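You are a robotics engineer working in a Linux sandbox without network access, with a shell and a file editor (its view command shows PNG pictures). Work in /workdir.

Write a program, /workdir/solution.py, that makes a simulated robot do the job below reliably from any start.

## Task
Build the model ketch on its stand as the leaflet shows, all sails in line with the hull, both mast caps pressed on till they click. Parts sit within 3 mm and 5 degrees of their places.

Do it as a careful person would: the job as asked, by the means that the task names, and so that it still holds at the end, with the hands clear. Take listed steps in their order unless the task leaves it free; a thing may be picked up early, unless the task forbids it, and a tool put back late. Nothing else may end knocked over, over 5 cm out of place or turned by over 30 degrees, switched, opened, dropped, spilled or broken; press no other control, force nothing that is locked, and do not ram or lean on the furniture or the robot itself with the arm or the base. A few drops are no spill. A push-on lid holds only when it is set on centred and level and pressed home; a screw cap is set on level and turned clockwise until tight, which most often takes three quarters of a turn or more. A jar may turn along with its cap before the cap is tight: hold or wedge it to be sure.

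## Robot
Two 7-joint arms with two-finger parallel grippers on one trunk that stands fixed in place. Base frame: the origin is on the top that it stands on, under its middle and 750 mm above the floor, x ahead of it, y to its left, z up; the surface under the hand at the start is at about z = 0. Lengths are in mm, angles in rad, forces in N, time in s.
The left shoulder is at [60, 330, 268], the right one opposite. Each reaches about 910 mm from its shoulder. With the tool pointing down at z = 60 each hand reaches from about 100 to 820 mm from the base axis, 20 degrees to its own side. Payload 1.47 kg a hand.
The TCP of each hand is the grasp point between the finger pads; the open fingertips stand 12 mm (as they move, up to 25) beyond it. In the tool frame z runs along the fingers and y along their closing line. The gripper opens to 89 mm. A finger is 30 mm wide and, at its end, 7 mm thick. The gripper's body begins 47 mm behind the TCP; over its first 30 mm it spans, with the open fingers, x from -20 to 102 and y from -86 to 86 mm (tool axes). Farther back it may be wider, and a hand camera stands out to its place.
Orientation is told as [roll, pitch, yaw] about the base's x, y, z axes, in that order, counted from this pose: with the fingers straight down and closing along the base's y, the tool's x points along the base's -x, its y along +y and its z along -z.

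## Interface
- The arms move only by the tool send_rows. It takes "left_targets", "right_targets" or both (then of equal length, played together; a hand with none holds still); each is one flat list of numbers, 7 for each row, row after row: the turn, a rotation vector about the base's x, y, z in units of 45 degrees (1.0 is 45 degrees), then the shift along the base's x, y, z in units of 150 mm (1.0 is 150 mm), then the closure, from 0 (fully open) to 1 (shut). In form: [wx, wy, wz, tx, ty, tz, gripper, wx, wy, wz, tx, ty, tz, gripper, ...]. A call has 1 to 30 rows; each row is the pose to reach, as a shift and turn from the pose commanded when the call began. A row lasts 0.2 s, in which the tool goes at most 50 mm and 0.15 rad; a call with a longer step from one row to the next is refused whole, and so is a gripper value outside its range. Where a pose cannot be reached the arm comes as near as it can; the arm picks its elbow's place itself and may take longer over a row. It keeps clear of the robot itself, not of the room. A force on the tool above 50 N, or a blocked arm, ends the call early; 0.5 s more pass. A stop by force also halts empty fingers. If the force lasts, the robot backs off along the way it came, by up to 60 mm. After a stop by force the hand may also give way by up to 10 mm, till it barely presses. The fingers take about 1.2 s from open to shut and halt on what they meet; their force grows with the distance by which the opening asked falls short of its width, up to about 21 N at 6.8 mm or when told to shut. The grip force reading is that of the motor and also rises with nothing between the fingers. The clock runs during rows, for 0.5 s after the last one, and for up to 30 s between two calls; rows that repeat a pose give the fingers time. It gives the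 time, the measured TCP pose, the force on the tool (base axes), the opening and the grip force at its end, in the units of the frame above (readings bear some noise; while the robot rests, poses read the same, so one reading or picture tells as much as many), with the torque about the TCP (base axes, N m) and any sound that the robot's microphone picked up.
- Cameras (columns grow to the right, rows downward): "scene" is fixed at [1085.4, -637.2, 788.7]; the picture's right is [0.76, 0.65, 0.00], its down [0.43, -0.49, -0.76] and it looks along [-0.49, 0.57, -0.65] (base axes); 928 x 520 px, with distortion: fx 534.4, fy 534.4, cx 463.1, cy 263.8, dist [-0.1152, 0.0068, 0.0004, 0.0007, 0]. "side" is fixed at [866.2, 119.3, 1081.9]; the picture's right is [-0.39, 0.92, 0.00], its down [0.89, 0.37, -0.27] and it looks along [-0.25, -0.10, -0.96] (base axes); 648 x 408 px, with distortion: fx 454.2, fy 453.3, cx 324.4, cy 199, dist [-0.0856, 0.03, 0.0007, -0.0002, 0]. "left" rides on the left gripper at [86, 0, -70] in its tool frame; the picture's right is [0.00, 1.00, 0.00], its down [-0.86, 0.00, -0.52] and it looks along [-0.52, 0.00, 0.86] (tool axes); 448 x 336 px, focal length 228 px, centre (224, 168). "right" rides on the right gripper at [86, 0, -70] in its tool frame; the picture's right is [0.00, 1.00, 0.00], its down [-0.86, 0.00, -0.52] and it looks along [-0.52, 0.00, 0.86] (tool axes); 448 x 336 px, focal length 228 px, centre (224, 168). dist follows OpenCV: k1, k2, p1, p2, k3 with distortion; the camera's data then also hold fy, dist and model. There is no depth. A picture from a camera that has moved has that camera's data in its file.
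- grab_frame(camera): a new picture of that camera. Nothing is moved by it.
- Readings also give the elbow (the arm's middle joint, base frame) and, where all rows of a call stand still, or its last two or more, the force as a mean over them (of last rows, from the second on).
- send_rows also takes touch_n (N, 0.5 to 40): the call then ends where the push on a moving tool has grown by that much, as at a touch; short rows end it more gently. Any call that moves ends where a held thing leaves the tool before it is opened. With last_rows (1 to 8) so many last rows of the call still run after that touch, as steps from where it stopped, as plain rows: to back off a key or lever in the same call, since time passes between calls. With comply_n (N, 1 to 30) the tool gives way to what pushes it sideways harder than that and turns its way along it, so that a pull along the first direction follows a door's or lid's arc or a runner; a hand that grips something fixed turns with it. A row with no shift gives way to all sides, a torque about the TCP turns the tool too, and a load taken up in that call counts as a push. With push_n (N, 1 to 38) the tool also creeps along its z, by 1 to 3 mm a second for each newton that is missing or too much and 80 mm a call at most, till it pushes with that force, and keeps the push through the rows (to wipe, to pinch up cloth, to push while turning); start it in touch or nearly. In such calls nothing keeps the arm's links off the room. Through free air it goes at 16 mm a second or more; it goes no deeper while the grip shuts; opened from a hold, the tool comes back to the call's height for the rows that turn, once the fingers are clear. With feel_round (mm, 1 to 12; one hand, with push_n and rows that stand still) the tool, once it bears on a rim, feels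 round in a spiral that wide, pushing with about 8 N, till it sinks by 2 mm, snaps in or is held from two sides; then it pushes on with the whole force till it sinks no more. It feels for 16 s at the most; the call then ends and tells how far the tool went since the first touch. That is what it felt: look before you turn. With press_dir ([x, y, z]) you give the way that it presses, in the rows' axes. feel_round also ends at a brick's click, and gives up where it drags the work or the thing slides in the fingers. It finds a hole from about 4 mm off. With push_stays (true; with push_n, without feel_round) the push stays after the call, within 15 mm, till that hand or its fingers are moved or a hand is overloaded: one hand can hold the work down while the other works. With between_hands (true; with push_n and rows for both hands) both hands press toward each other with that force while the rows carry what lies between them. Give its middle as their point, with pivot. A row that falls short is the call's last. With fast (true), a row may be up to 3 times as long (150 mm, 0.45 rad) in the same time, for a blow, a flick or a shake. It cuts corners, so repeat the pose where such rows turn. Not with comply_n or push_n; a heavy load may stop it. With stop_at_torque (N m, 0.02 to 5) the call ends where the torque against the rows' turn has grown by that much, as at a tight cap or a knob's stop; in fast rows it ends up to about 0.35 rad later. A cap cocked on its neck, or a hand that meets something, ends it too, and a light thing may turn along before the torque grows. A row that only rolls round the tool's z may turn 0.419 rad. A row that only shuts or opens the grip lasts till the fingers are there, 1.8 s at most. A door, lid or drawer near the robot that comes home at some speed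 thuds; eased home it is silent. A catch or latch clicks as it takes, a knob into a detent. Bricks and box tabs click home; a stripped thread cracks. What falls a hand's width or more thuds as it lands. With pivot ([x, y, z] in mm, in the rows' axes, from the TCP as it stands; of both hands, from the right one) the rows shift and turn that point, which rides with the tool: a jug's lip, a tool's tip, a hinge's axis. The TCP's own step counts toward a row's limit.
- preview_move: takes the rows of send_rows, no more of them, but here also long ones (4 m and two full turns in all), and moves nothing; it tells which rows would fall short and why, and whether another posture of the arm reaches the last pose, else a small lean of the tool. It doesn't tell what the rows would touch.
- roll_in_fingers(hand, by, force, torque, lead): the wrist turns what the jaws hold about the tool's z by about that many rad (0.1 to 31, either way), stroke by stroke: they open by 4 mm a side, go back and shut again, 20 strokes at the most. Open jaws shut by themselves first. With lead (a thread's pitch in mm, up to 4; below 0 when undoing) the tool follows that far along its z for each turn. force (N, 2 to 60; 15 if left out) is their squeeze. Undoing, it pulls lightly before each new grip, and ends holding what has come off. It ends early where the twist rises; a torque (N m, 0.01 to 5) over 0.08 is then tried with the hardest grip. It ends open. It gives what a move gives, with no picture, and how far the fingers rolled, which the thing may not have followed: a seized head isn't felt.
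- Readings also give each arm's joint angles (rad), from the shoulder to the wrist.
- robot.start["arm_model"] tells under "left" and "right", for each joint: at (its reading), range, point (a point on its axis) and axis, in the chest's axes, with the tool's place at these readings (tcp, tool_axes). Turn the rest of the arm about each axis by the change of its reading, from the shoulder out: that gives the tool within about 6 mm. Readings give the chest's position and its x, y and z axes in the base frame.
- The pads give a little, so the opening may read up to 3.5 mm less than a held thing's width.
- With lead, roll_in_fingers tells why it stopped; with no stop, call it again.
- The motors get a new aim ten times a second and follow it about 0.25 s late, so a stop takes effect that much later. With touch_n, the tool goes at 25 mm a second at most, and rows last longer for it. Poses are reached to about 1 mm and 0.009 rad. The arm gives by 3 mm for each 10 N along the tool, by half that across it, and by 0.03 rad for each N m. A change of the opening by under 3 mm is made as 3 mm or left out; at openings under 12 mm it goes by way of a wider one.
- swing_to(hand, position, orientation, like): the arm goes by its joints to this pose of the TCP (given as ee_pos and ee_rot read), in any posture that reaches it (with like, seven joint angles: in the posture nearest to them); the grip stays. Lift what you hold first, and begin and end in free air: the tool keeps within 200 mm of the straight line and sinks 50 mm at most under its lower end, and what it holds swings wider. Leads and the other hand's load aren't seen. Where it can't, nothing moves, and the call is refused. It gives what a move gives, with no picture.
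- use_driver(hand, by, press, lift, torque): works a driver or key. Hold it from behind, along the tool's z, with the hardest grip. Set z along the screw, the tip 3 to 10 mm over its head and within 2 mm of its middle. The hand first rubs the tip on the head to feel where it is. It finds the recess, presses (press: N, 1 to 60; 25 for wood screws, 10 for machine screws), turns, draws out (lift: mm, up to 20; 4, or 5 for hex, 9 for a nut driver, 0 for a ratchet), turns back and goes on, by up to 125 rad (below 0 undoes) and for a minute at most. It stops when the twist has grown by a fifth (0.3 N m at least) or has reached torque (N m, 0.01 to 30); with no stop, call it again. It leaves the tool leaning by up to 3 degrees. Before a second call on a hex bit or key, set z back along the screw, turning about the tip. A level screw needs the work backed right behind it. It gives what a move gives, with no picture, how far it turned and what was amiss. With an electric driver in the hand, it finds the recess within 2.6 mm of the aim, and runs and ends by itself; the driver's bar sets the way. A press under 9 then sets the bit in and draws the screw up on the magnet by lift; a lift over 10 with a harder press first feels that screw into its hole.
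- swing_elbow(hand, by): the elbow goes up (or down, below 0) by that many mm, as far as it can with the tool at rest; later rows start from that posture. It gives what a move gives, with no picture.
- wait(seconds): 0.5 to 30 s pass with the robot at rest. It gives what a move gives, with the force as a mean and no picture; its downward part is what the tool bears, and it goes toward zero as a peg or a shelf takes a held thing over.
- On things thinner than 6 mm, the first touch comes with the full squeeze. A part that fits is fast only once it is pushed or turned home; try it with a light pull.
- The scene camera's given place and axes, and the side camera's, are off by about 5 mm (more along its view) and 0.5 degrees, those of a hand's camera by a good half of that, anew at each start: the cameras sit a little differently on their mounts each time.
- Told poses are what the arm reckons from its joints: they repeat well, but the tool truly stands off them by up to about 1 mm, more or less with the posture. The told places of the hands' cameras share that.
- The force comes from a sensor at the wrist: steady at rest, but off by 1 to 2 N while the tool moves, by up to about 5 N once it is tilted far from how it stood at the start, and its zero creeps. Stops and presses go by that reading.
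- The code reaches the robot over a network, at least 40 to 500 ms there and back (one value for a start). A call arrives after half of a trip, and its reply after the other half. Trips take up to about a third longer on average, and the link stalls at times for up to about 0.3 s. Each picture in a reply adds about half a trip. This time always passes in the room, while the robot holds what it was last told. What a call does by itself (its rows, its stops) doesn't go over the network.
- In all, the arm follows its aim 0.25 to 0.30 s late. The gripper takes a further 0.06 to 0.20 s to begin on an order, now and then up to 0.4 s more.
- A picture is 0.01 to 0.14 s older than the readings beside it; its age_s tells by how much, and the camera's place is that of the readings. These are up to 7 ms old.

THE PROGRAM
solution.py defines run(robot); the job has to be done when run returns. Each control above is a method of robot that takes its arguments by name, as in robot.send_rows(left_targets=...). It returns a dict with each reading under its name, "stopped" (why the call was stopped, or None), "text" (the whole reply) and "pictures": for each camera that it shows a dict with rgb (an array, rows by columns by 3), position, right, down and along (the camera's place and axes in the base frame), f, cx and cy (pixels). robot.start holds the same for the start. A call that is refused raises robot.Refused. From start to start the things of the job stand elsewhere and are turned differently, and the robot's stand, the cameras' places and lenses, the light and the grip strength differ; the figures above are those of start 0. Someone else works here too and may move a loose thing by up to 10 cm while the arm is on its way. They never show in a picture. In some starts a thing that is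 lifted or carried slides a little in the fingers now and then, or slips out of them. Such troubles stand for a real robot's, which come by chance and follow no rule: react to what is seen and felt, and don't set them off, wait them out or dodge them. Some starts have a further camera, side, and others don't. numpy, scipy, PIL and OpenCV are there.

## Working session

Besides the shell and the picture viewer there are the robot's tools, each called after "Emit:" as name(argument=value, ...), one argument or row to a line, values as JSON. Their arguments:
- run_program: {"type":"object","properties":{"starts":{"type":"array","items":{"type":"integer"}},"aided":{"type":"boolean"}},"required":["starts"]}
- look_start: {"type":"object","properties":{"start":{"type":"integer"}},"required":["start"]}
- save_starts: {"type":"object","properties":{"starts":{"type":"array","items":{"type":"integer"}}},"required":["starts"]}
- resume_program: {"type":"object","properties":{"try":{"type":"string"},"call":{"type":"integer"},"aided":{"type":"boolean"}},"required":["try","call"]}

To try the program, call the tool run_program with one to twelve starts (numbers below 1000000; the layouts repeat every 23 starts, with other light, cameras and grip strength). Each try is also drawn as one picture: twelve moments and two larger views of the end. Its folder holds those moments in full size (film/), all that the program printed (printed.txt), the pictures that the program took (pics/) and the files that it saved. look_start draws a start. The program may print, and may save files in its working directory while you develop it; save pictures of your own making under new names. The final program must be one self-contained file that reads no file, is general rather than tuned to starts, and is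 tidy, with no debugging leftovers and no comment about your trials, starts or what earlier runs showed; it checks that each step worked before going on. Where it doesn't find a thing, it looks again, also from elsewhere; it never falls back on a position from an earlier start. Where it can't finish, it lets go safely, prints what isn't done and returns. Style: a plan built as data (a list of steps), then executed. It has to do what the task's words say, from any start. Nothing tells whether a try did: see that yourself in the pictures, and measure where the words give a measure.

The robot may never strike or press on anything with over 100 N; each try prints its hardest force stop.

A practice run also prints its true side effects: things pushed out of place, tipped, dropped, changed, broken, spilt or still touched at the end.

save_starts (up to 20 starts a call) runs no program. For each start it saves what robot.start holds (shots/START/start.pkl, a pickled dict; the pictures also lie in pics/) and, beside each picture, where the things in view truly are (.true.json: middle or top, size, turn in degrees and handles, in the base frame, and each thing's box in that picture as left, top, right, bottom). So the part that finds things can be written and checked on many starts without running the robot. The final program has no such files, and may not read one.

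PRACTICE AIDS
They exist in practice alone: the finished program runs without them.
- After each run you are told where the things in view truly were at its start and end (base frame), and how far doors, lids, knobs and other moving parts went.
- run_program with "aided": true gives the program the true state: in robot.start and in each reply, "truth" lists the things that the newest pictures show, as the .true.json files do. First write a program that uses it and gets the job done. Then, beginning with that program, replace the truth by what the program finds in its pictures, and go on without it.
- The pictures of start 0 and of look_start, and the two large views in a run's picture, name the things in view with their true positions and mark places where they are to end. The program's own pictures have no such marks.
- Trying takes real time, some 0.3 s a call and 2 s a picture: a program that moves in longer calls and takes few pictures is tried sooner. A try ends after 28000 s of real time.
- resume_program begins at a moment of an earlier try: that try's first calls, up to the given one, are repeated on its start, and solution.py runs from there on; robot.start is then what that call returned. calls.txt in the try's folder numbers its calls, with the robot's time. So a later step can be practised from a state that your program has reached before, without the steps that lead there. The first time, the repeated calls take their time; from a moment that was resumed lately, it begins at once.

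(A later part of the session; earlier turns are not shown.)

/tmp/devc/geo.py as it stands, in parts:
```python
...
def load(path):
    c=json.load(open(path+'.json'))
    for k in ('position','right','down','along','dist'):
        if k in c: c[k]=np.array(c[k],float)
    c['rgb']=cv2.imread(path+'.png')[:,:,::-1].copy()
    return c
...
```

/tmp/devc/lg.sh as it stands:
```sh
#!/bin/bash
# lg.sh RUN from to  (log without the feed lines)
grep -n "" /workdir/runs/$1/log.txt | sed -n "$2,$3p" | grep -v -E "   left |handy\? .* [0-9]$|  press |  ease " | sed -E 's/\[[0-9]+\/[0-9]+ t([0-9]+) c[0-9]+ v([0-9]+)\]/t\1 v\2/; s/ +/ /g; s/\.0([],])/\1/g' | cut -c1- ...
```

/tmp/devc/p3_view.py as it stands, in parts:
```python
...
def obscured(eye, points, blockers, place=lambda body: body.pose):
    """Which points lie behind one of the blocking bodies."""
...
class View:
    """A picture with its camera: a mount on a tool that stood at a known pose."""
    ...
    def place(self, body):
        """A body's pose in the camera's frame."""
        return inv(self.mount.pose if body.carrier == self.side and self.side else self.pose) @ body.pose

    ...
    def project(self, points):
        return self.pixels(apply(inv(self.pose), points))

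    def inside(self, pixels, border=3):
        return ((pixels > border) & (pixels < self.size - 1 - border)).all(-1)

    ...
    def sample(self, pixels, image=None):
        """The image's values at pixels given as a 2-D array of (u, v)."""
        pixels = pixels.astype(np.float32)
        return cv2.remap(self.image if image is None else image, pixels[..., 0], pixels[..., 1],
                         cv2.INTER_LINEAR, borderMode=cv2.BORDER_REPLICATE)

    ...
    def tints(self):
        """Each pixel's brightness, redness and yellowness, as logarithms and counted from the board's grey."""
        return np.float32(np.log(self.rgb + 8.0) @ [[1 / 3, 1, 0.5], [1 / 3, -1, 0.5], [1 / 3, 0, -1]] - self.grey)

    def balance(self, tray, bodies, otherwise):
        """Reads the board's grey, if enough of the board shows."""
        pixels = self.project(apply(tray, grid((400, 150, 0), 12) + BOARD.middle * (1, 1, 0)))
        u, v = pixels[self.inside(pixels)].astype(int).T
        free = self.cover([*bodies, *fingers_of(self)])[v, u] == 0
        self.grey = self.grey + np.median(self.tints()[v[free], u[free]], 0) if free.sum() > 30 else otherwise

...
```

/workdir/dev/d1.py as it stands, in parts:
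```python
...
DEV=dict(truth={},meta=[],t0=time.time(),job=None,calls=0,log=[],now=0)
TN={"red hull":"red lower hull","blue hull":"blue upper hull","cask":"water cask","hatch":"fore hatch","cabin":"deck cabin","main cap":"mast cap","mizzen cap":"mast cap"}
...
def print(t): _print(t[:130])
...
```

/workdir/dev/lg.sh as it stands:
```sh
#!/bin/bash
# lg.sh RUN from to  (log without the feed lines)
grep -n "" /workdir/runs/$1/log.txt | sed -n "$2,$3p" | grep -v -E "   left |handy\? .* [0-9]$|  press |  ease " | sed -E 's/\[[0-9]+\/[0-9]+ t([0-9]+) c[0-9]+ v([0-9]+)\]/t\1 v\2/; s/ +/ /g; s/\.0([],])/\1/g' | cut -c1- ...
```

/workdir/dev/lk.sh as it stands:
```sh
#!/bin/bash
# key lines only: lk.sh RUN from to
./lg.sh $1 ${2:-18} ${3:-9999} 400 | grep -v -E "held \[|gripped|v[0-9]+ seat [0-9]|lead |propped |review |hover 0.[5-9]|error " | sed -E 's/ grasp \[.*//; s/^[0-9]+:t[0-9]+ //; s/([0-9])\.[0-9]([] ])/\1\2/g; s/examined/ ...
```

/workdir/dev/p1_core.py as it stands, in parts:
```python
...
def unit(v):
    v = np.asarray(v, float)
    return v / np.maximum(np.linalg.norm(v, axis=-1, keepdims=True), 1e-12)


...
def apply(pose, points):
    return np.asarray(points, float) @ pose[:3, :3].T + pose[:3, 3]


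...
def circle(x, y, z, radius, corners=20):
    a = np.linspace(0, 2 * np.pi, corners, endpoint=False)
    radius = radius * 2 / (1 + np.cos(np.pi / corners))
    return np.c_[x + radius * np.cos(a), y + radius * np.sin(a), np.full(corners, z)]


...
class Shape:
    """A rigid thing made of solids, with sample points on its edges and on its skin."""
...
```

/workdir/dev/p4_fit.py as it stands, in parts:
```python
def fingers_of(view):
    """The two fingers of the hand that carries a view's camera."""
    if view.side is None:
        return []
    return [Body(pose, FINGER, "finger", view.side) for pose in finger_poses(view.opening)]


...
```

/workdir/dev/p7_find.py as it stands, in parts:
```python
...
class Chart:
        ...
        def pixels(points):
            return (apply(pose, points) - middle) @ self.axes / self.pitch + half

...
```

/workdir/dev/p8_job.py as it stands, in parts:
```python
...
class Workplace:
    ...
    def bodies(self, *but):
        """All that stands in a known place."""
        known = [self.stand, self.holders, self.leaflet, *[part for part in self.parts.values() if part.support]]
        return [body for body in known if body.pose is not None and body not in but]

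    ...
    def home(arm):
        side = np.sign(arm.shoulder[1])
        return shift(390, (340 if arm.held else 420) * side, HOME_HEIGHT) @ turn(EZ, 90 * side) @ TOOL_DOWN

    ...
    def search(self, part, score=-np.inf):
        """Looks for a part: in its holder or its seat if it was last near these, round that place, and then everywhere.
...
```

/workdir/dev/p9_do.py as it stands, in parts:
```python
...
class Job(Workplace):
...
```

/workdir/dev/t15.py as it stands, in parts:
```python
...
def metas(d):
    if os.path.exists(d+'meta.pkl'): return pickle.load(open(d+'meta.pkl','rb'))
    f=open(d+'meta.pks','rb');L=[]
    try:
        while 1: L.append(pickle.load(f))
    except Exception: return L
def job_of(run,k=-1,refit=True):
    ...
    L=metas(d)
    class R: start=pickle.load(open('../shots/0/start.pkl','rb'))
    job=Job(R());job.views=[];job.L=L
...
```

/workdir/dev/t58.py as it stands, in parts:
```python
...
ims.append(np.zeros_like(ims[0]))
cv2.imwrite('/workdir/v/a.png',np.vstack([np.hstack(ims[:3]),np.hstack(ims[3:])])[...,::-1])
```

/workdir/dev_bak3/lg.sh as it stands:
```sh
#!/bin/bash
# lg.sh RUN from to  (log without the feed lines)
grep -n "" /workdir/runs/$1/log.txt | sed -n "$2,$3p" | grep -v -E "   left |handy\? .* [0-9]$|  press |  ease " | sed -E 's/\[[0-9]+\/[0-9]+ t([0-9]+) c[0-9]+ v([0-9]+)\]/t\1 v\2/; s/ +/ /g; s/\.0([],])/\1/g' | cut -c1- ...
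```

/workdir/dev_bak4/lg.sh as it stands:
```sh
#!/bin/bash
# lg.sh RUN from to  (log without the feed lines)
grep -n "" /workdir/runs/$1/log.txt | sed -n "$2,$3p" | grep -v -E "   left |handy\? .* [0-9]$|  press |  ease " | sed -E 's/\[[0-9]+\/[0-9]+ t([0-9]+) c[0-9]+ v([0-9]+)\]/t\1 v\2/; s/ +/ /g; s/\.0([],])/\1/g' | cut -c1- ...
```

```bash
cd /workdir/dev; sed -n 95,150p p2_parts.py; ls ../runs/036_start2; python - <<'E'
from t15 import *
for r in sorted(glob.glob('../runs/03[236]_*')):
    try:
        L=metas(r+'/');t=L[-1]['truth']['bowsprit'];t0=L[0]['truth'].get('bowsprit');print(r[8:],t['centre'],t['yaw'],t['tilt'],t['size'],'|',t0 and (t0['yaw'],t0['tilt']))
    except Exception as e: print(r,e)
E
```

```text
def mast(height):
    shape = Shape(lathe(0, [(0, 1.7), (4, 3.85), (height - 24, 3.85)], "orange"),
                  lathe(0, [(height - 24, 3.85), (height - 4, 3.85), (height, 1.7)], "white"))
    return shape, [Pinch((0, 0, height - 20), 7.7), Pinch((0, 0, height - 50), 7.7, cost=0.5), Makeshift((0, 0, 0.3 * height), 7.7, cost=2)]


def spar(start, end, radius):
    start, end = (np.array([x, 0, z]) for x, z in (start, end))
    return lathe(0, [(0, radius), (np.linalg.norm(end - start), radius)], "orange", pose=shift(*start) @ align(EZ, end - start))


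def sail(height, sheet, colour):
    spars = [spar(*sheet[:2], 1.9), spar(*sheet[2:], 2.4)] if len(sheet) == 4 else []
    shape = Shape(lathe(0, [(0, 6.8), (height, 6.8)], colour), mark(circle(0, 0, height, 4.3)), mark(circle(0, 0, 0, 4.3)[::-1]),
                  plate(sheet, 1.6, colour), *spars)
    lying = Makeshift((0, 0, 4), 13.6, EX, 3) if spars else Makeshift((0, 0, height / 2), height, EZ, 3)
    faces = [Pinch((x * share, 0, z + (1 - share) * (height / 2 - z)), 3.2, cost=9) for x, z in sheet[1:-1] for share in (0.6, 0.8)]
    return shape, [Pinch((0, 0, height - 12), 13.6), Pinch((0, 0, height - 30), 13.6, cost=0.3), lying, *faces]


def hollow(x, y):
    return mark(rectangle(-x, x, -y, y, 0)[::-1])


def hull_pinches(z, width):
    return [Pinch((-3, 0, z), width, skews=range(-24, 25, 8)), *[Pinch((x, 0, z), width, cost=3) for x in (-28, 22)]]


ROUND = 24
LYING = turn(EY, 90)
RED_TOP = (-142, 154, 27, 11.9, 0.4)
RED_HULL = Shape(
    Solid([waterline(-125, 115, 9, 4, 0.4, 0), waterline(-137, 148, 23.5, 10, 0.4, 15), waterline(*RED_TOP, 25)],
          "red", drawn=False),
    mark(waterline(*RED_TOP, 25)), *[lathe(x, [(25, 4), (33.6, 4), (35, 2.5)], "brass") for x in (-70, 60)], spacing=3)
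BLUE_HULL = Shape(
    Solid([waterline(*RED_TOP, -22), waterline(-155.3, 163.6, 29.2, 16.9, 2.2, 0)], "deck"),
    box(-148.5, -137.5, 5.5, 0, 12.5, "brass"), mark(rectangle(-147.3, -138.7, -4.3, 4.3, 12.5)),
    *[lathe(x, [(0, 7.8), (24, 7.8)], "brass") for x in (-95, 50)], *[mark(circle(x, 0, 24, 5.5)) for x in (-95, 50)],
    box(-76, -48, 11, 0, 4, "teak"), lathe(-29, [(0, 2.9), (8.4, 2.9)], "teak"), box(1, 25, 5, 0, 4, "teak"),
    box(69, 83, 7, 0, 4, "teak"), box(93.4, 112.6, 4.1, 0, 15.4, "brass"), box(116, 120, 6, 0, 10.3, "brass"),
    box(128, 152, 6.5, 0, 10.4, "brass"), spacing=2.5)
RUDDER = Shape(
    box(-3, 3, 3, 0, 14.6, "orange"), box(-25.4, 7.7, 5.8, 14.6, 26, "white"),
    lathe(0, [(7.7, 2.1), (30.6, 2.1)], "orange", pose=shift(z=23.1) @ LYING),
    plate([(-23, 14.6), (-34.7, -24.2), (-32.8, -41), (-11.7, -41), (-11.7, 14.6)], 2, "tan"))
BOWSPRIT = Shape(
    Solid([apply(LYING, rectangle(-w, w, -w, w, z)) for z, w in ((0, 2.7), (2, 4), (61, 4))], "orange"),
    lathe(0, [(61, 3.8), (79, 3)], "orange", pose=LYING), lathe(0, [(79, 3), (94.5, 2.5)], "white", pose=LYING))
CABIN = Shape(box(-18.3, 18.3, 15.4, 0, 19.4, "teak"), lathe(0, [(19.4, 3.2), (28, 3.2)], "brass"), hollow(14.8, 11.8))
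HATCH = Shape(Solid([rectangle(-w, w, -w, w, z) for z, w in ((0, 10.9), (11.8, 10.9), (14, 9.8))], "green"), hollow(7.8, 7.8))
DINGHY = Shape(Solid([lens(26.8, 11.3, 0), lens(26.3, 11.4, 7.8), lens(23.7, 8.25, 13.5), lens(20.5, 0.4, 17.3)], "yellow"),
               hollow(12.8, 5.8))
CASK = Shape(lathe(0, [(0, 7.8), (6, 8), (14, 8), (19.9, 7.15)], "oak"), mark(circle(0, 0, 0, 3.7)[::-1]))
BUOY = Shape(lathe(0, [(4.2 * (1 - np.cos(a)), 7.7 + 4.2 * np.sin(a)) for a in np.linspace(0, np.pi, 7)], "buoy"),
             mark(circle(0, 0, 5, 3.7)))
calls.pkl
calls.txt
film
film.png
log.txt
meta.pks
pics
printed.txt
solution.py
032_start10 [599.0, 103.0, 91.0] -50.0 90 [8.0, 8.0, 95.0] | (-87.0, 90)
032_start4 [448.0, 53.0, 91.0] -142.0 90 [8.0, 8.0, 95.0] | (-79.0, 90)
032_start5 [750.0, 210.0, 25.0] -55.0 90 [8.0, 8.0, 95.0] | (-76.0, 90)
032_start7 [499.0, 102.0, 91.0] -116.0 90 [8.0, 8.0, 95.0] | (-85.0, 90)
033_start53 [500.0, 102.0, 91.0] -148.0 90 [8.0, 8.0, 95.0] | (-85.0, 90)
033_start54 [449.0, 53.0, 91.0] -99.0 90 [8.0, 8.0, 95.0] | (-75.0, 90)
033_start58 [502.0, 103.0, 91.0] -157.0 90 [8.0, 8.0, 95.0] | (-78.0, 90)
033_start61 [650.0, 159.0, 25.0] -44.0 90 [8.0, 8.0, 95.0] | (-90.0, 90)
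033_start62 [499.0, 103.0, 91.0] -90.0 90 [8.0, 8.0, 95.0] | (-90.0, 90)
033_start63 [448.0, 52.0, 91.0] -130.0 90 [8.0, 8.0, 95.0] | (-77.0, 90)
033_start64 [549.0, 52.0, 91.0] -154.0 90 [8.0, 8.0, 95.0] | (-77.0, 90)
033_start65 [550.0, 102.0, 91.0] -155.0 90 [8.0, 8.0, 95.0] | (-94.0, 90)
033_start66 [500.0, 103.0, 91.0] -127.0 90 [8.0, 8.0, 95.0] | (-88.0, 90)
033_start68 [500.0, 103.0, 91.0] -121.0 90 [8.0, 8.0, 95.0] | (-79.0, 90)
036_start15 [551.0, 2.0, 91.0] -157.0 90 [8.0, 8.0, 95.0] | (-90.0, 90)
036_start2 [500.0, 2.0, 91.0] -180.0 90 [8.0, 8.0, 95.0] | (-89.0, 90)
036_start20 [499.0, 102.0, 91.0] -148.0 90 [8.0, 8.0, 95.0] | (-88.0, 90)
036_start7 [500.0, 102.0, 91.0] -156.0 90 [8.0, 8.0, 95.0] | (-85.0, 90)
```

```bash
cd /workdir/dev; for r in 2 7 15 20; do echo "--- $r"; grep -E "SETBACK|== |DROP|FAILED|shove" ../runs/036_start$r/log.txt | sed -E 's/^\[[0-9]+\/([0-9]+) t([0-9]+) c[0-9]+ v([0-9]+)\]/\2 cpu\1 v\3/' | cut -c1-110; done
```

```text
--- 2
202 cpu68 v18 == fit red hull
443 cpu94 v38 DROP red hull from [ 660. -375.  140.]
445 cpu94 v38 SETBACK the red hull slipped out
623 cpu132 v56 == fit blue hull
739 cpu137 v67 == fit rudder
789 cpu138 v73 DROP rudder from [ 599. -510.  211.]
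791 cpu138 v73 SETBACK the rudder slipped out
912 cpu157 v88 == fit bowsprit
975 cpu159 v94 DROP bowsprit from [601. 162. 226.]
977 cpu159 v94 SETBACK the bowsprit slipped out
1091 cpu193 v104   shove bowsprit by [83. 34.  0.] at [590.5 145.   22.1] hd 106.4 tilt 86.6 TRUE [590.0, 145.
1175 cpu215 v110   shove bowsprit by [60.  0.  0.] at [615.9 167.1  14.8] hd -143.9 tilt 0.5 TRUE [616.0, 167.
1339 cpu242 v127 == fit cask
1376 cpu245 v133 DROP cask from [601.  19.  82.]
1378 cpu245 v133 SETBACK the cask slipped out
1554 cpu273 v151 == fit hatch
1600 cpu274 v157 DROP hatch from [608. -72. 179.]
1602 cpu274 v157 SETBACK the hatch slipped out
1756 cpu294 v175 == fit dinghy
1812 cpu296 v181 DROP dinghy from [597. 335. 195.]
1814 cpu296 v181 SETBACK the dinghy slipped out
2020 cpu329 v200 == fit cabin
2066 cpu330 v206 DROP cabin from [ 326. -618.  105.]
2068 cpu330 v206 SETBACK the cabin slipped out
2270 cpu393 v222 SETBACK the grip missed the cabin
2797 cpu615 v256 SETBACK the grip missed the cabin
4652 cpu1331 v392 SETBACK the grip missed the cabin
4652 cpu1331 v392 FAILED cabin
4667 cpu1344 v394 == fit lifebuoy
4735 cpu1346 v400 DROP lifebuoy from [ 558. -351.  143.]
4737 cpu1346 v400 SETBACK the lifebuoy slipped out
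4855 cpu1365 v415 SETBACK the cabin is not where it was
5005 cpu1381 v427 SETBACK the cabin is not where it was
5145 cpu1398 v439 SETBACK the cabin is not where it was
5145 cpu1398 v439 FAILED lifebuoy
--- 7
155 cpu56 v17 == fit red hull
303 cpu78 v30 DROP red hull from [ 700. -426.   78.]
305 cpu78 v30 SETBACK the red hull slipped out
455 cpu117 v48 == fit blue hull
575 cpu122 v63 == fit rudder
622 cpu124 v69 DROP rudder from [ 568. -366.  211.]
623 cpu124 v69 SETBACK the rudder slipped out
1732 cpu517 v174 SETBACK the rudder is not where it was
2934 cpu992 v285 SETBACK the grip missed the rudder
3205 cpu1052 v300 SETBACK a move was refused: row 1 steps farther than a row can; nothing moved
3205 cpu1052 v300 FAILED rudder
3230 cpu1064 v302 == fit bowsprit
3292 cpu1066 v308 DROP bowsprit from [560. 222. 228.]
3294 cpu1066 v308 SETBACK the bowsprit slipped out
3506 cpu1119 v335 == fit cask
3549 cpu1121 v341 DROP cask from [690. -72. 105.]
3550 cpu1121 v341 SETBACK the cask slipped out
3678 cpu1146 v360 == fit hatch
3719 cpu1148 v366 DROP hatch from [536. 272.  80.]
3720 cpu1148 v366 SETBACK the hatch slipped out
3815 cpu1167 v380 SETBACK the hatch slipped out
3914 cpu1188 v391 SETBACK the hatch is not where it was
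4014 cpu1207 v404 == fit dinghy
4057 cpu1208 v410 DROP dinghy from [481. 417.  69.]
4058 cpu1208 v410 SETBACK the dinghy slipped out
4211 cpu1248 v430 == fit cabin
4261 cpu1249 v436 DROP cabin from [ 573. -469.  208.]
4263 cpu1249 v436 SETBACK the cabin slipped out
4462 cpu1301 v462 == fit lifebuoy
4493 cpu1303 v468 SETBACK the lifebuoy slipped out
--- 15
171 cpu65 v18 == fit red hull
247 cpu72 v24 SETBACK the blue hull slipped out
543 cpu134 v52 SETBACK the red hull slipped out
700 cpu180 v72 == fit blue hull
761 cpu185 v78 DROP blue hull from [705.  97. 138.]
763 cpu185 v78 SETBACK the blue hull slipped out
959 cpu235 v97 == fit rudder
995 cpu237 v102 SETBACK the rudder slipped out
1074 cpu254 v112 DROP rudder from [ 648. -511.  185.]
1077 cpu254 v112 SETBACK the rudder slipped out
1160 cpu270 v122 SETBACK the rudder slipped out
1386 cpu327 v149 == fit bowsprit
1439 cpu329 v155 DROP bowsprit from [650. 161.  87.]
1440 cpu329 v155 SETBACK the bowsprit slipped out
1567 cpu346 v170 == fit cask
1617 cpu349 v176 DROP cask from [ 608. -179.  130.]
1619 cpu349 v176 SETBACK the cask slipped out
1754 cpu378 v196 == fit hatch
1791 cpu379 v202 DROP hatch from [ 484. -289.  137.]
1793 cpu379 v202 SETBACK the hatch slipped out
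1942 cpu400 v222 == fit dinghy
1981 cpu401 v228 DROP dinghy from [ 377. -618.   69.]
1983 cpu401 v228 SETBACK the dinghy slipped out
2122 cpu432 v247 == fit cabin
2163 cpu433 v253 DROP cabin from [ 617. -363.  180.]
2165 cpu433 v253 SETBACK the cabin slipped out
2312 cpu480 v272 == fit lifebuoy
2354 cpu482 v278 DROP lifebuoy from [ 630. -236.   78.]
2356 cpu482 v278 SETBACK the lifebuoy slipped out
--- 20
148 cpu61 v17 == fit red hull
241 cpu75 v28 == fit blue hull
299 cpu76 v34 DROP blue hull from [708. 253. 115.]
301 cpu76 v34 SETBACK the blue hull slipped out
446 cpu121 v52 == fit rudder
492 cpu123 v58 DROP rudder from [ 599. -412.  183.]
493 cpu123 v58 SETBACK the rudder slipped out
595 cpu140 v73 == fit bowsprit
636 cpu142 v79 DROP bowsprit from [587. 248. 227.]
638 cpu142 v79 SETBACK the bowsprit slipped out
740 cpu159 v94 == fit cask
799 cpu163 v100 DROP cask from [ 554. -220.  182.]
800 cpu163 v100 SETBACK the cask slipped out
938 cpu192 v120 == fit hatch
989 cpu194 v126 DROP hatch from [508.  68. 178.]
991 cpu194 v126 SETBACK the hatch slipped out
1319 cpu266 v162 == fit dinghy
1357 cpu267 v168 DROP dinghy from [653. -71.  86.]
1358 cpu267 v168 SETBACK the dinghy slipped out
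1493 cpu301 v188 == fit cabin
1561 cpu313 v198 SETBACK no grasp serves for the cabin
1680 cpu338 v213 DROP cabin from [ 563. -333.   81.]
1682 cpu338 v213 SETBACK the cabin slipped out
1819 cpu380 v232 == fit lifebuoy
1867 cpu382 v238 DROP lifebuoy from [659. -54.  78.]
1870 cpu382 v238 SETBACK the lifebuoy slipped out
```

```bash
cd /workdir/dev; grep -n "DROP cabin" ../runs/036_start2/log.txt; grep -n "DROP rudder" ../runs/036_start7/log.txt; n=$(grep -n "DROP cabin" ../runs/036_start2/log.txt | cut -d: -f1); ./lk.sh 036_start2 $n $((n+130)) 170 | head -60
```

```text
291:[1427/330 t2066 c1105 v206] DROP cabin from [ 326. -618.  105.]
125:[505/124 t622 c411 v69] DROP rudder from [ 568. -366.  211.]
v206 DROP cabin from [ 326. -618. 105.]
v206 SETBACK the cabin slipped out
v213 search cabin 5 perch 0 [0.32, 0.26, 0.21, 0.19, 0.17, 0.02]
v216 ex cabin ground 3 -0.02 (0.22) at [ 177 -800 33] hd 163 tilt 86 TRUE [415, -589, 14] 126 151
v218 ex cabin ground 2 0.19 (0.21) at [ 165. -774 15] hd -0 tilt 90 TRUE [415, -589, 14] 126 151
v220 ex cabin ground 2 0.30 (0.32) at [ 365 -468 24] hd 54 tilt 96 TRUE [415, -589, 14] 126 151
v220 handy? cabin None
v220 stopovers [14] enough 17
v220 take cabin right cost 11 tilt 16
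v221 hover 0.13 at [ 365 -468 24] hd 53 tilt 96 TRUE [415, -589, 14] 126 151
v222 SETBACK the grip missed the cabin
v226 ex cabin ground 2 0.17 (0.43) at [ 421 -456 40. ] hd 90 tilt 88 TRUE [415, -589, 14] 126 151
v230 search cabin 4 perch 0 [0.3, 0.3, 0.29, 0.29, 0.26, 0.13]
v232 ex cabin ground 2 0.21 (0.24) at [ 357 -356 20] hd -175 tilt 112 TRUE [415, -589, 14] 126 151
v234 ex cabin ground 2 0.23 (0.26) at [ 364. -310 11] hd -90 tilt 136 TRUE [415, -589, 14] 126 151
v237 ex cabin ground 3 0.19 (0.23) at [ 322 -314 16. ] hd 87 tilt 98 TRUE [415, -589, 14] 126 151
v246 search cabin 9 perch 0 [0.36, 0.33, 0.31, 0.25, 0.22, 0.17]
v250 ex cabin ground 4 0.18 (0.21) at [ 745 -189 17] hd 146 tilt 92 TRUE [415, -589, 14] 126 151
v252 ex cabin ground 2 0.27 (0.30) at [ 745 -217. 15] hd 90 tilt 89 TRUE [415, -589, 14] 126 151
v254 ex cabin ground 2 0.16 (0.26) at [ 315 -424. 14] hd -90 tilt 108 TRUE [415, -589, 14] 126 151
v254 handy? cabin None
v254 stopovers [20] enough 25
v254 take cabin right cost 11 tilt 22
v255 hover 0.36 at [ 747 -217 15] hd 90 tilt 89 TRUE [415, -589, 14] 126 151
v256 SETBACK the grip missed the cabin
v260 ex cabin ground 2 0.20 (0.22) at [ 748 -219 15] hd 90 tilt 177 TRUE [415, -589, 14] 126 151
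v264 search cabin 4 perch 0 [0.26, 0.25, 0.18, 0.18, 0.12, 0.06]
v266 ex cabin ground 2 0.25 (0.29) at [ 749 -429 31] hd -93 tilt 84 TRUE [415, -589, 14] 126 151
v268 ex cabin ground 2 0.13 (0.16) at [ 739. -245 20] hd -1 tilt 105 TRUE [415, -589, 14] 126 151
v270 ex cabin ground 2 0.14 (0.18) at [735 -53 15] hd -89 tilt 89 TRUE [415, -589, 14] 126 151
v282 search cabin 12 perch 0 [0.29, 0.26, 0.22, 0.19, 0.16, 0.16]
v285 ex cabin ground 3 0.24 (0.26) at [374. -41 15] hd -97 tilt 126 TRUE [415, -589, 14] 126 151
v287 ex cabin ground 2 0.28 (0.30) at [ 361 -376 16. ] hd 89 tilt 120 TRUE [415, -589, 14] 126 151
v290 ex cabin ground 3 0.23 (0.25) at [ 365 -235 13] hd 88 tilt 122 TRUE [415, -589, 14] 126 151
v293 search cabin 3 perch 76 [0.16, 0.13, 0.1, 0.04, 0.02, -0.05]
v297 search cabin 4 perch 17 [0.1, 0.05, 0.05, 0.05, -0.15, -0.18]
v317 search cabin 20 perch 0 [0.45, 0.36, 0.35, 0.34, 0.21, 0.17]
v321 ex cabin ground 4 0.29 (0.31) at [371 -98 15] hd -91 tilt 127 TRUE [415, -589, 14] 126 151
v323 ex cabin ground 2 0.30 (0.33) at [ 367 -202 16] hd 85 tilt 127 TRUE [415, -589, 14] 126 151
v325 ex cabin ground 2 0.25 (0.29) at [743 15 22] hd -89 tilt 94 TRUE [415, -589, 14] 126 151
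v325 handy? cabin None
v325 stopovers [97, 100, 96, 95, 101, 100, 100, 102] enough 96
v327 ex cabin ground 2 0.28 (0.31) at [ 368. -200 15] hd 85 tilt 129 TRUE [415, -589, 14] 126 151
v329 search cabin 2 perch 0 [0.34, 0.33, 0.32, 0.28, 0.23, 0.19]
v332 ex cabin ground 3 0.26 (0.27) at [ 368 -231 21] hd 89 tilt 124 TRUE [415, -589, 14] 126 151
v337 ex cabin ground 5 0.20 (0.22) at [ 360 -369. 16] hd 90 tilt 122 TRUE [415, -589, 14] 126 151
v342 ex cabin ground 5 0.18 (0.21) at [ 362 -151 20] hd -90 tilt 110 TRUE [415, -589, 14] 126 151
v352 search cabin 10 perch 0 [0.28, 0.26, 0.24, 0.22, 0.21, 0.15]
```

```bash
cd /workdir/dev; cat > t59.py <<'E'
"t59.py RUN name views state : views with the true centre marked, zoomed"
from t15 import *
run,n=sys.argv[1:3];ks=eval('['+sys.argv[3]+']');job=job_of(run,ks[0]);w=int(sys.argv[4]) if len(sys.argv)>4 else 0
ims=[]
for k in ks:
    v=job.views[k];im=v.rgb.copy();t=job.L[max(ks)]['truth'][TN.get(n,n)];u,x=v.project(np.array(t['centre'],float))
    if w:
        if not v.inside(np.array([u,x])): continue
        im=cv2.resize(cv2.getRectSubPix(im,(w,w),(float(u),float(x))),(220,220),interpolation=cv2.INTER_CUBIC)
    else: cv2.circle(im,(int(u),int(x)),25,(255,0,255),1)
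    cv2.putText(im,str(k),(2,12),0,.45,(255,255,0));ims.append(im)
print(t);c=6 if w else 3
while len(ims)%c: ims.append(np.zeros_like(ims[0]))
cv2.imwrite('/workdir/v/a.png',np.vstack([np.hstack(ims[i:i+c]) for i in range(0,len(ims),c)])[...,::-1])
E
python t59.py 036_start2 cabin '*range(207,213)'
```

```text
{'name': 'deck cabin', 'centre': [415.0, -589.0, 14.0], 'size': [37.0, 31.0, 29.0], 'yaw': 126.0, 'tilt': 151, 'foot_top_z': [-8.0, 35.0]}
```

View /workdir/v/a.png

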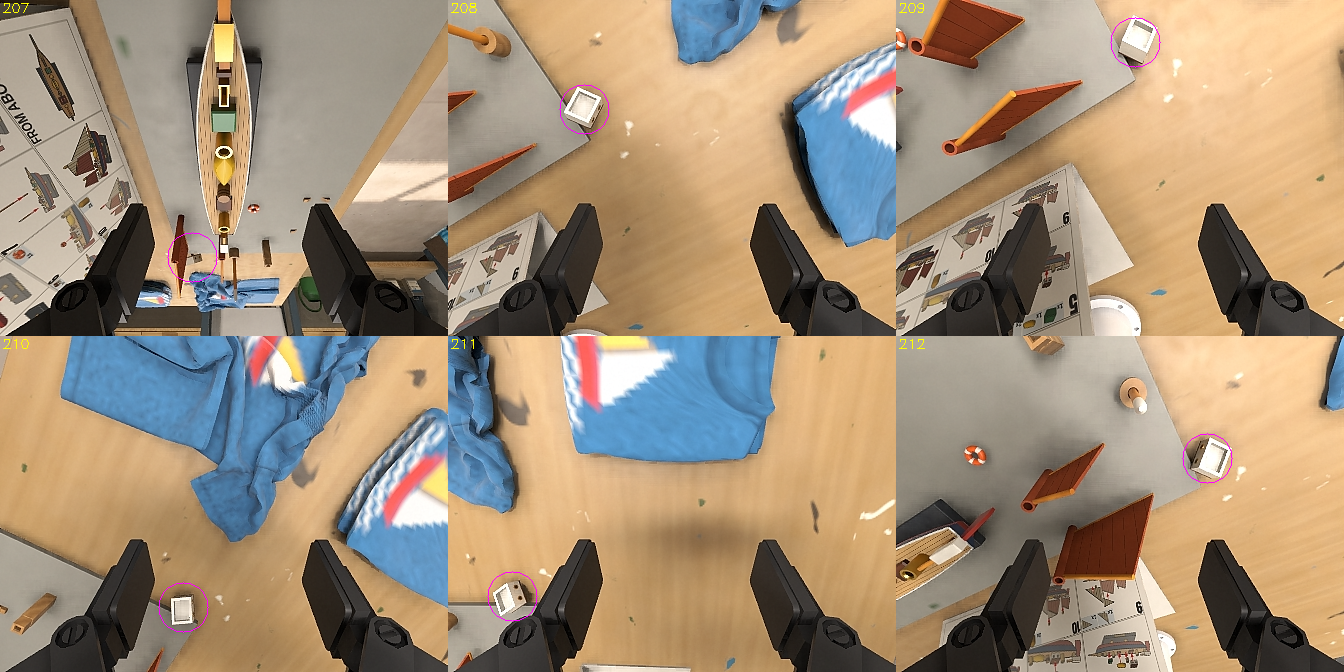

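```bash
cd /workdir/dev; ./lk.sh 036_start7 125 330 150 | grep -v "TRUE.*NOPE" | head -48; python t59.py 036_start7 rudder '*range(70,100)' 90
```

```text
v69 DROP rudder from [ 568. -366. 211.]
v69 SETBACK the rudder slipped out
v76 search rudder 5 perch 0 [0.15, 0.11, 0.11, 0.08, 0.07, 0.06, 0.05, 0.05]
v78 ex rudder ground 2 0.32 (0.33) at [ 722 -430 12] hd 95 tilt 54 TRUE [583, -329, 22] 88 55
v80 ex rudder ground 2 0.16 (0.18) at [ 646 -503 11] hd -106 tilt 79 TRUE [583, -329, 22] 88 55
v82 ex rudder ground 2 0.13 (0.18) at [ 413 -471 24] hd 162 tilt 99 TRUE [583, -329, 22] 88 55
v92 search rudder 10 perch 0 [0.2, 0.16, 0.15, 0.14, 0.13, 0.12, 0.12, 0.08]
v94 ex rudder ground 2 0.19 (0.23) at [404 366 14] hd -93 tilt 86 TRUE [583, -329, 22] 88 55
v96 ex rudder ground 2 0.31 (0.33) at [722 333 10] hd -85 tilt 57 TRUE [583, -329, 22] 88 55
v100 ex rudder ground 4 0.17 (0.19) at [727 -85 32] hd 63 tilt 93 TRUE [583, -329, 22] 88 55
v103 ex rudder ground 3 0.17 (0.18) at [ 725 -429. 13] hd 92 tilt 52 TRUE [583, -329, 22] 88 55
v106 search rudder 3 perch 0 [0.17, 0.15, 0.14, 0.11, 0.07, 0.03, 0.02, -0]
v111 ex rudder ground 5 0.11 (0.12) at [ 752 -587 9] hd 48 tilt 62 TRUE [583, -329, 22] 88 55
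v116 ex rudder ground 5 0.06 (0.07) at [ 768 -262 3] hd -1 tilt 85 TRUE [583, -329, 22] 88 55
v118 ex rudder ground 2 0.17 (0.22) at [ 589 -364 39] hd -79 tilt 154 TRUE [583, -329, 22] 88 55
v129 search rudder 11 perch 0 [0.18, 0.16, 0.15, 0.15, 0.12, 0.11, 0.08, 0.07]
v134 ex rudder ground 5 0.11 (0.13) at [ 717 -127 26] hd 177 tilt 88 TRUE [583, -329, 22] 88 55
v137 ex rudder ground 3 0.14 (0.13) at [ 7.309e+02 -1.412e+02 4.000e-01] hd 171 tilt 84 TRUE [583, -329, 22] 88 55
v139 ex rudder ground 2 0.24 (0.23) at [723 332. 27] hd 78 tilt 111 TRUE [583, -329, 22] 88 55
v142 search rudder 3 perch 76 [0.13, 0.13, 0.12, 0.1, 0.06, 0.04, 0, -0]
v146 search rudder 4 perch 17 [-0.01, -0.02, -0.02, -0.04, -0.06, -0.06, -0.09, -0.09]
v166 search rudder 20 perch 0 [0.19, 0.16, 0.13, 0.1, 0.08, 0.06, 0.05, -0.09]
v168 ex rudder ground 2 0.27 (0.27) at [722 16. 13] hd 102 tilt 57 TRUE [583, -329, 22] 88 55
v171 ex rudder ground 3 0.23 (0.24) at [718 324 25] hd 153 tilt 96 TRUE [583, -329, 22] 88 55
v173 ex rudder ground 2 0.09 (0.11) at [ 726 -521 4] hd 91 tilt 86 TRUE [583, -329, 22] 88 55
v173 take rudder left cost 14 tilt 65
v174 hover 0.25 at [722 16 13] hd 103 tilt 57 TRUE [583, -329, 22] 88 55
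v174 SETBACK the rudder is not where it was
v178 ex rudder ground 2 0.24 (0.25) at [722 14 14] hd 101 tilt 58 TRUE [583, -329, 22] 88 55
v181 search rudder 3 perch 0 [0.21, 0.19, 0.17, 0.09, 0.09, 0.08, 0.08, 0.07]
v186 ex rudder ground 5 0.07 (0.07) at [ 769 -157 4] hd -0 tilt 86 TRUE [583, -329, 22] 88 55
v191 ex rudder ground 5 0.12 (0.14) at [714 -25 26] hd -176 tilt 85 TRUE [583, -329, 22] 88 55
v196 ex rudder ground 5 0.12 (0.13) at [715 -58 26] hd -178 tilt 87 TRUE [583, -329, 22] 88 55
v208 search rudder 12 perch 0 [0.23, 0.22, 0.22, 0.14, 0.09, 0.09, 0.08, 0.07]
v210 ex rudder ground 2 0.08 (0.10) at [704 -53. 15] hd 175 tilt 86 TRUE [583, -329, 22] 88 55
v215 ex rudder ground 5 0.11 (0.13) at [ 715 -117 24] hd -177 tilt 85 TRUE [583, -329, 22] 88 55
v220 ex rudder ground 5 0.09 (0.13) at [714 -18 21] hd 16 tilt 79 TRUE [583, -329, 22] 88 55
v223 search rudder 3 perch 76 [0.21, 0.18, 0.17, 0.17, 0.16, 0.11, 0.08, -0.01]
v225 ex rudder ground 2 0.14 (0.21) at [453 -58 127. ] hd -98 tilt 86 TRUE [583, -329, 22] 88 55
v229 search rudder 4 perch 17 [-0.05, -0.06, -0.06, -0.07, -0.13, -0.13, -0.15, -0.22]
v250 search rudder 21 perch 0 [0.17, 0.15, 0.07, 0.06, 0.03, 0.03, 0.02, -0.06]
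v252 ex rudder ground 2 0.18 (0.16) at [ 713 -439 8. ] hd 178 tilt 86 TRUE [583, -329, 22] 88 55
v254 ex rudder ground 2 0.34 (0.34) at [722 333 10. ] hd -95 tilt 54 TRUE [583, -329, 22] 88 55
v254 handy? rudder None
v256 ex rudder ground 2 0.18 (0.19) at [723 333 8] hd -99 tilt 54 TRUE [583, -329, 22] 88 55
v260 search rudder 4 perch 0 [0.2, 0.18, 0.15, 0.14, 0.11, 0.1, 0.1, 0.09]
v262 ex rudder ground 2 0.13 (0.15) at [746 160 22] hd -73 tilt 44 TRUE [583, -329, 22] 88 55
v264 ex rudder ground 2 0.14 (0.15) at [747. 182. 22] hd -69 tilt 47 TRUE [583, -329, 22] 88 55
{'name': 'rudder', 'centre': [583.0, -329.0, 22.0], 'size': [66.0, 12.0, 68.0], 'yaw': 88.0, 'tilt': 55, 'foot_top_z': [-25.0, 68.0]}
```

View /workdir/v/a.png

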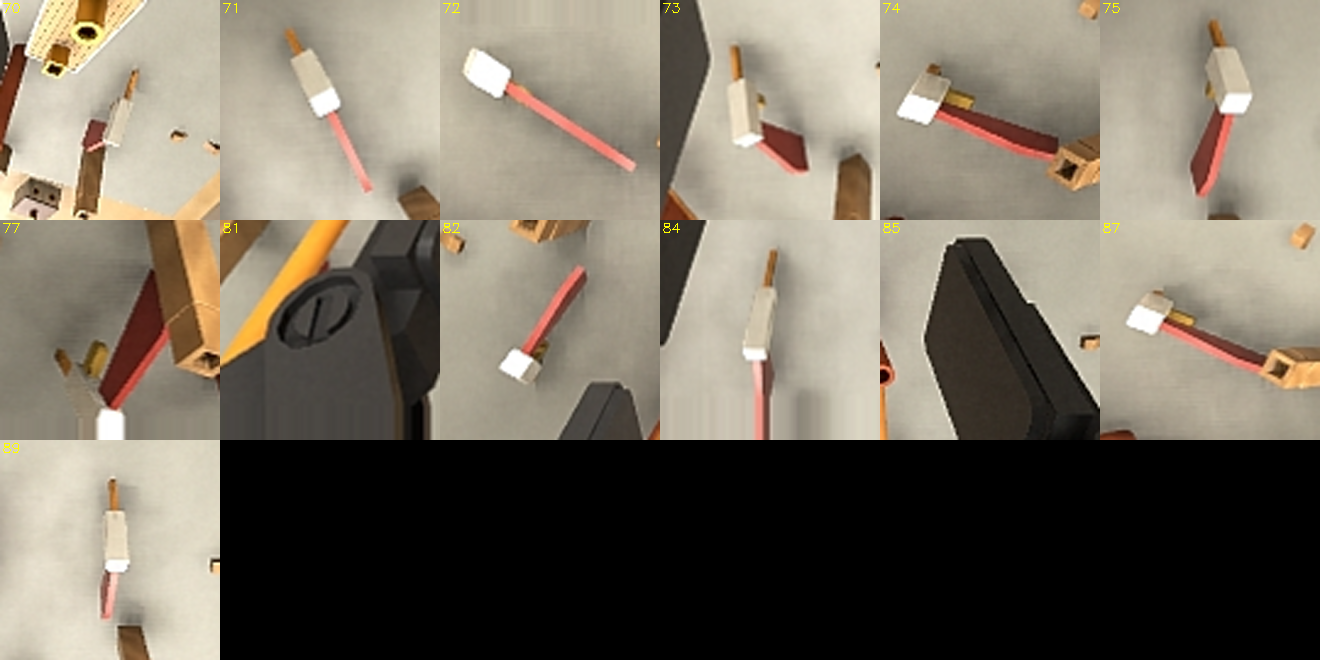

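```bash
cd /workdir/dev; cat > mkcases.py <<'E'
"collects the first search round after each drop, with the next examine views"
from t15 import *
import re
out=[]
for d in sorted(glob.glob('../runs/03[3456]_*')):
    L=metas(d+'/');wait=None
    for line in open(d+'/log.txt'):
        m=re.search(r'SETBACK the (.*) slipped out',line)
        if m: wait=m[1]
        m=re.search(r' v(\d+)\] +search (.*) (\d+) views perch',line)
        if m and m[2]==wait:
            N,K=int(m[1]),int(m[3]);wait=None;n=m[2]
            t=L[min(N+1,len(L)-1)]['truth'][TN.get(n,n)]
            out.append(dict(run=d[8:],name=n,L=L[N-K:N],truth=t,first=N-K))
            print(len(out)-1,d[8:],n,K,t['centre'],t['tilt'])
pickle.dump(out,open('cases.pkl','wb'))
E
python mkcases.py | awk '{printf "%s; ",$0} END{print ""}' | sed 's/\.0//g; s/_start/_/g'; cat devlib.py | head -30
```

```text
0 033_58 topsail 3 [442, 182, 15] 90; 1 033_58 topsail 4 [583, -263, 15] 90; 2 033_63 long mast 3 [553, 282, 15] 90; 3 033_63 foresail 5 [449, 199, 87] 14; 4 033_64 small sail 3 [575, -371, 40] 56; 5 033_65 topsail 3 [446, 309, 42] 1; 6 035_1 small sail 4 [489, -234, 15] 90; 7 035_1 large sail 4 [510, -136, 65] 26; 8 035_1 topsail 4 [461, 221, 15] 90; 9 035_1 foresail 4 [556, 165, 100] 41; 10 035_1 mizzen cap 2 [645, 160, 18] 90; 11 035_10 small sail 4 [538, -236, 15] 90; 12 035_10 large sail 5 [496, -235, 38] 99; 13 035_10 topsail 4 [502, 266, 15] 90; 14 035_10 main cap 3 [653, 225, 18] 87; 15 035_12 long mast 5 [631, 326, 15] 90; 16 035_12 small sail 4 [471, -403, 29] 71; 17 035_12 large sail 4 [373, -204, 13] 100; 18 035_12 topsail 4 [432, 262, 15] 90; 19 035_12 foresail 5 [509, 94, 87] 26; 20 035_12 main cap 4 [583, 22, 18] 90; 21 035_4 small sail 5 [439, -390, 54] 22; 22 035_4 large sail 4 [397, -208, 57]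 42; 23 035_4 topsail 4 [391, 154, 18] 76; 24 035_4 foresail 5 [489, -83, 72] 90; 25 035_4 main cap 3 [551, -277, 18] 90; 26 036_15 blue hull 4 [731, 105, 34] 0; 27 036_15 red hull 5 [724, -372, 28] 0; 28 036_15 blue hull 4 [710, 94, 34] 0; 29 036_15 rudder 5 [566, -331, 22] 55; 30 036_15 cask 5 [616, -174, 21] 0; 31 036_15 hatch 5 [482, -307, 18] 0; 32 036_15 dinghy 4 [379, -617, 8] 0; 33 036_15 cabin 4 [628, -378, 25] 0; 34 036_15 lifebuoy 4 [630, -236, 15] 0; 35 036_2 red hull 3 [674, -377, 28] 0; 36 036_2 bowsprit 4 [590, 145, 22] 101; 37 036_2 cask 3 [599, 18, 21] 0; 38 036_2 hatch 3 [629, -53, 18] 0; 39 036_2 dinghy 4 [586, 332, 8] 0; 40 036_2 cabin 5 [415, -589, 14] 151; 41 036_2 lifebuoy 4 [557, -351, 15] 0; 42 036_20 blue hull 3 [705, 263, 34] 0; 43 036_20 cask 5 [552, -218, 21] 0; 44 036_20 hatch 4 [559, 113, 22] 90; 45 036_20 dinghy 5 [667, -69, 19] 0; 46 036_20 cabin 4 [559, -339, 25] 0; 47 036_20 lifebuoy 3 [666, -39, 15] 0; 48 036_7 red hull 3 [698, -434, 28] 0; 49 036_7 rudder 5 [583, -329, 22] 55; 50 036_7 bowsprit 4 [584, 234, 20] 84; 51 036_7 cask 4 [705, -68, 21] 0; 52 036_7 hatch 4 [540, 276, 18] 0; 53 036_7 hatch 4 [520, 197, 18] 0; 54 036_7 dinghy 5 [481, 417, 8] 0; 55 036_7 cabin 4 [580, -493, 15] 0; 56 036_7 lifebuoy 2 [702, -171, 15] 0; 
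import pickle,sys,os,json
import numpy as np
np.set_printoptions(precision=2,suppress=True,linewidth=170)
from tile import tile
G={}
for f in ('p1_core.py','p2_parts.py','p3_view.py','p4_fit.py','p5_arm.py','p6_plan.py','p7_find.py','p8_job.py','p9_do.py'):
    f=os.path.join(os.path.dirname(os.path.abspath(__file__)),f)
    if os.path.exists(f): exec(compile(open(f).read(),f,'exec'),globals())
def tool_of(e):
    T=np.eye(4);T[:3,:3]=e['R'];T[:3,3]=e['p'];return T@TOOL_DOWN
def load_log(path):
    L=pickle.load(open(path,'rb')); M={};told={}
    for side in ('left','right'):
        ms=[inv(tool_of(e))@camera_pose(e['cam']) for e in L if e['side']==side]
        if not ms: continue
        m=np.eye(4);m[:3,3]=np.median([x[:3,3] for x in ms],0);m[:3,:3]=Rotation.from_matrix([x[:3,:3] for x in ms]).mean().as_matrix()
        told[side]=m;M[side]=Body(m.copy())
    V=[View(e['cam'],M[e['side']],camera_pose(e['cam'])@inv(told[e['side']]),e['side'],e.get('open',88.8)) for e in L]
    return L,V,M
def overlay(v,bodies,blockers=(),scale=3,crop=None,gain=1.0,lines=True):
    im=cv2.resize(np.clip(v.rgb[:,:,::-1]*float(gain),0,255).astype(np.uint8),None,fx=scale,fy=scale,interpolation=cv2.INTER_CUBIC)
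    allp=[]
    for b in bodies:
        idx,px,n,l=v.edges(b,list(blockers)+list(bodies))
        allp.append(px)
        if lines:
          for p in (px+.5)*scale-.5:
            cv2.circle(im,(int(round(p[0])),int(round(p[1]))),1 if scale>2 else 0,(255,0,255) if b.name=='finger' else (255,255,0),-1)
    if crop:
        p=allp[0]; c=(p.min(0)+p.max(0))/2 if len(p) else v.centre
```

```bash
cd /workdir/dev; cat > cases.py <<'E'
from t15 import *
CASES=pickle.load(open('cases.pkl','rb'))
class R: start=pickle.load(open('../shots/0/start.pkl','rb'))
def job_from(L,k=0):
    job=Job(R());S=L[k]['state'];job.views=[]
    for a,s in zip(job.arms,S['arms']): a.mount.pose=s[0].copy();a.pose=a.aim=job.home(a)
    for b in [job.stand,job.board,job.holders,job.leaflet,*job.parts.values()]:
        x=S['bodies'][b.name];b.pose,b.carrier,b.built=x[:3];b.support,b.handy,b.tumbled=x[3:]
        if b.built: b.pivot=b.kind.pivot
    g=np.array([4.8,.05,.12])
    for e in L:
        cam=dict(e['cam']);cam['rgb']=cv2.imdecode(cam['rgb'],1);a=job.arms[('left','right').index(e['side'])]
        v=View(cam,a.mount,e['tool'],e['side'],e['open']);v.balance(job.board.pose,job.bodies(),g);g=v.grey;job.views.append(v)
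    DEV['truth']=L[k]['truth'];DEV['job']=job
    return job
E
cat > t61.py <<'E'
from cases import *
from collections import defaultdict
D=defaultdict(list)
for c in CASES:
    job=job_from(c['L'])
    for p in job.parts.values():
        if not p.support or p.pose is None: continue
        for k,s in enumerate(p.shape.solids):
            pts,nrm=Shape(s).facets
            for v in job.views:
                P=v.place(p);q=apply(P,pts);n=nrm@P[:3,:3].T
                ok=((n*unit(-q)).sum(1)>0.5)&v.inside(v.pixels(q),8)&(q[:,2]>30)&(q[:,2]<450)
                if not ok.any(): continue
                q=q[ok];nz=nrm[ok,2];h=obscured(np.zeros(3),q+n[ok]*.6,[*job.bodies(),*fingers_of(v)],v.place)
                if h.all(): continue
                t=v.sample(v.pixels(q[~h])[None],v.tints())[0];nz=nz[~h]
                for lab,m in (('top',nz>.6),('side',np.abs(nz)<=.6),('under',nz<-.6)):
                    if m.sum()>2: D[p.name,k,s.colour,lab].append(np.median(t[m],0))
for key in sorted(D,key=lambda k:(k[2],k[0])):
    a=np.array(D[key])
    if len(a)>8 and not(key[0]=='blue hull' and key[1]>0): print(key[2],key[0],key[1],key[3],len(a),np.median(a,0),np.percentile(a,84,0)-np.percentile(a,16,0))
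E
python t61.py
```

```text
Traceback (most recent call last):
  File "/workdir/dev/t61.py", line 9, in <module>
    pts,nrm=Shape(s).facets
            ~~~~~^^^
  File "/workdir/dev/p1_core.py", line 186, in __init__
    edges = np.concatenate([s.edges + start for s, start in drawn])
ValueError: need at least one array to concatenate
```

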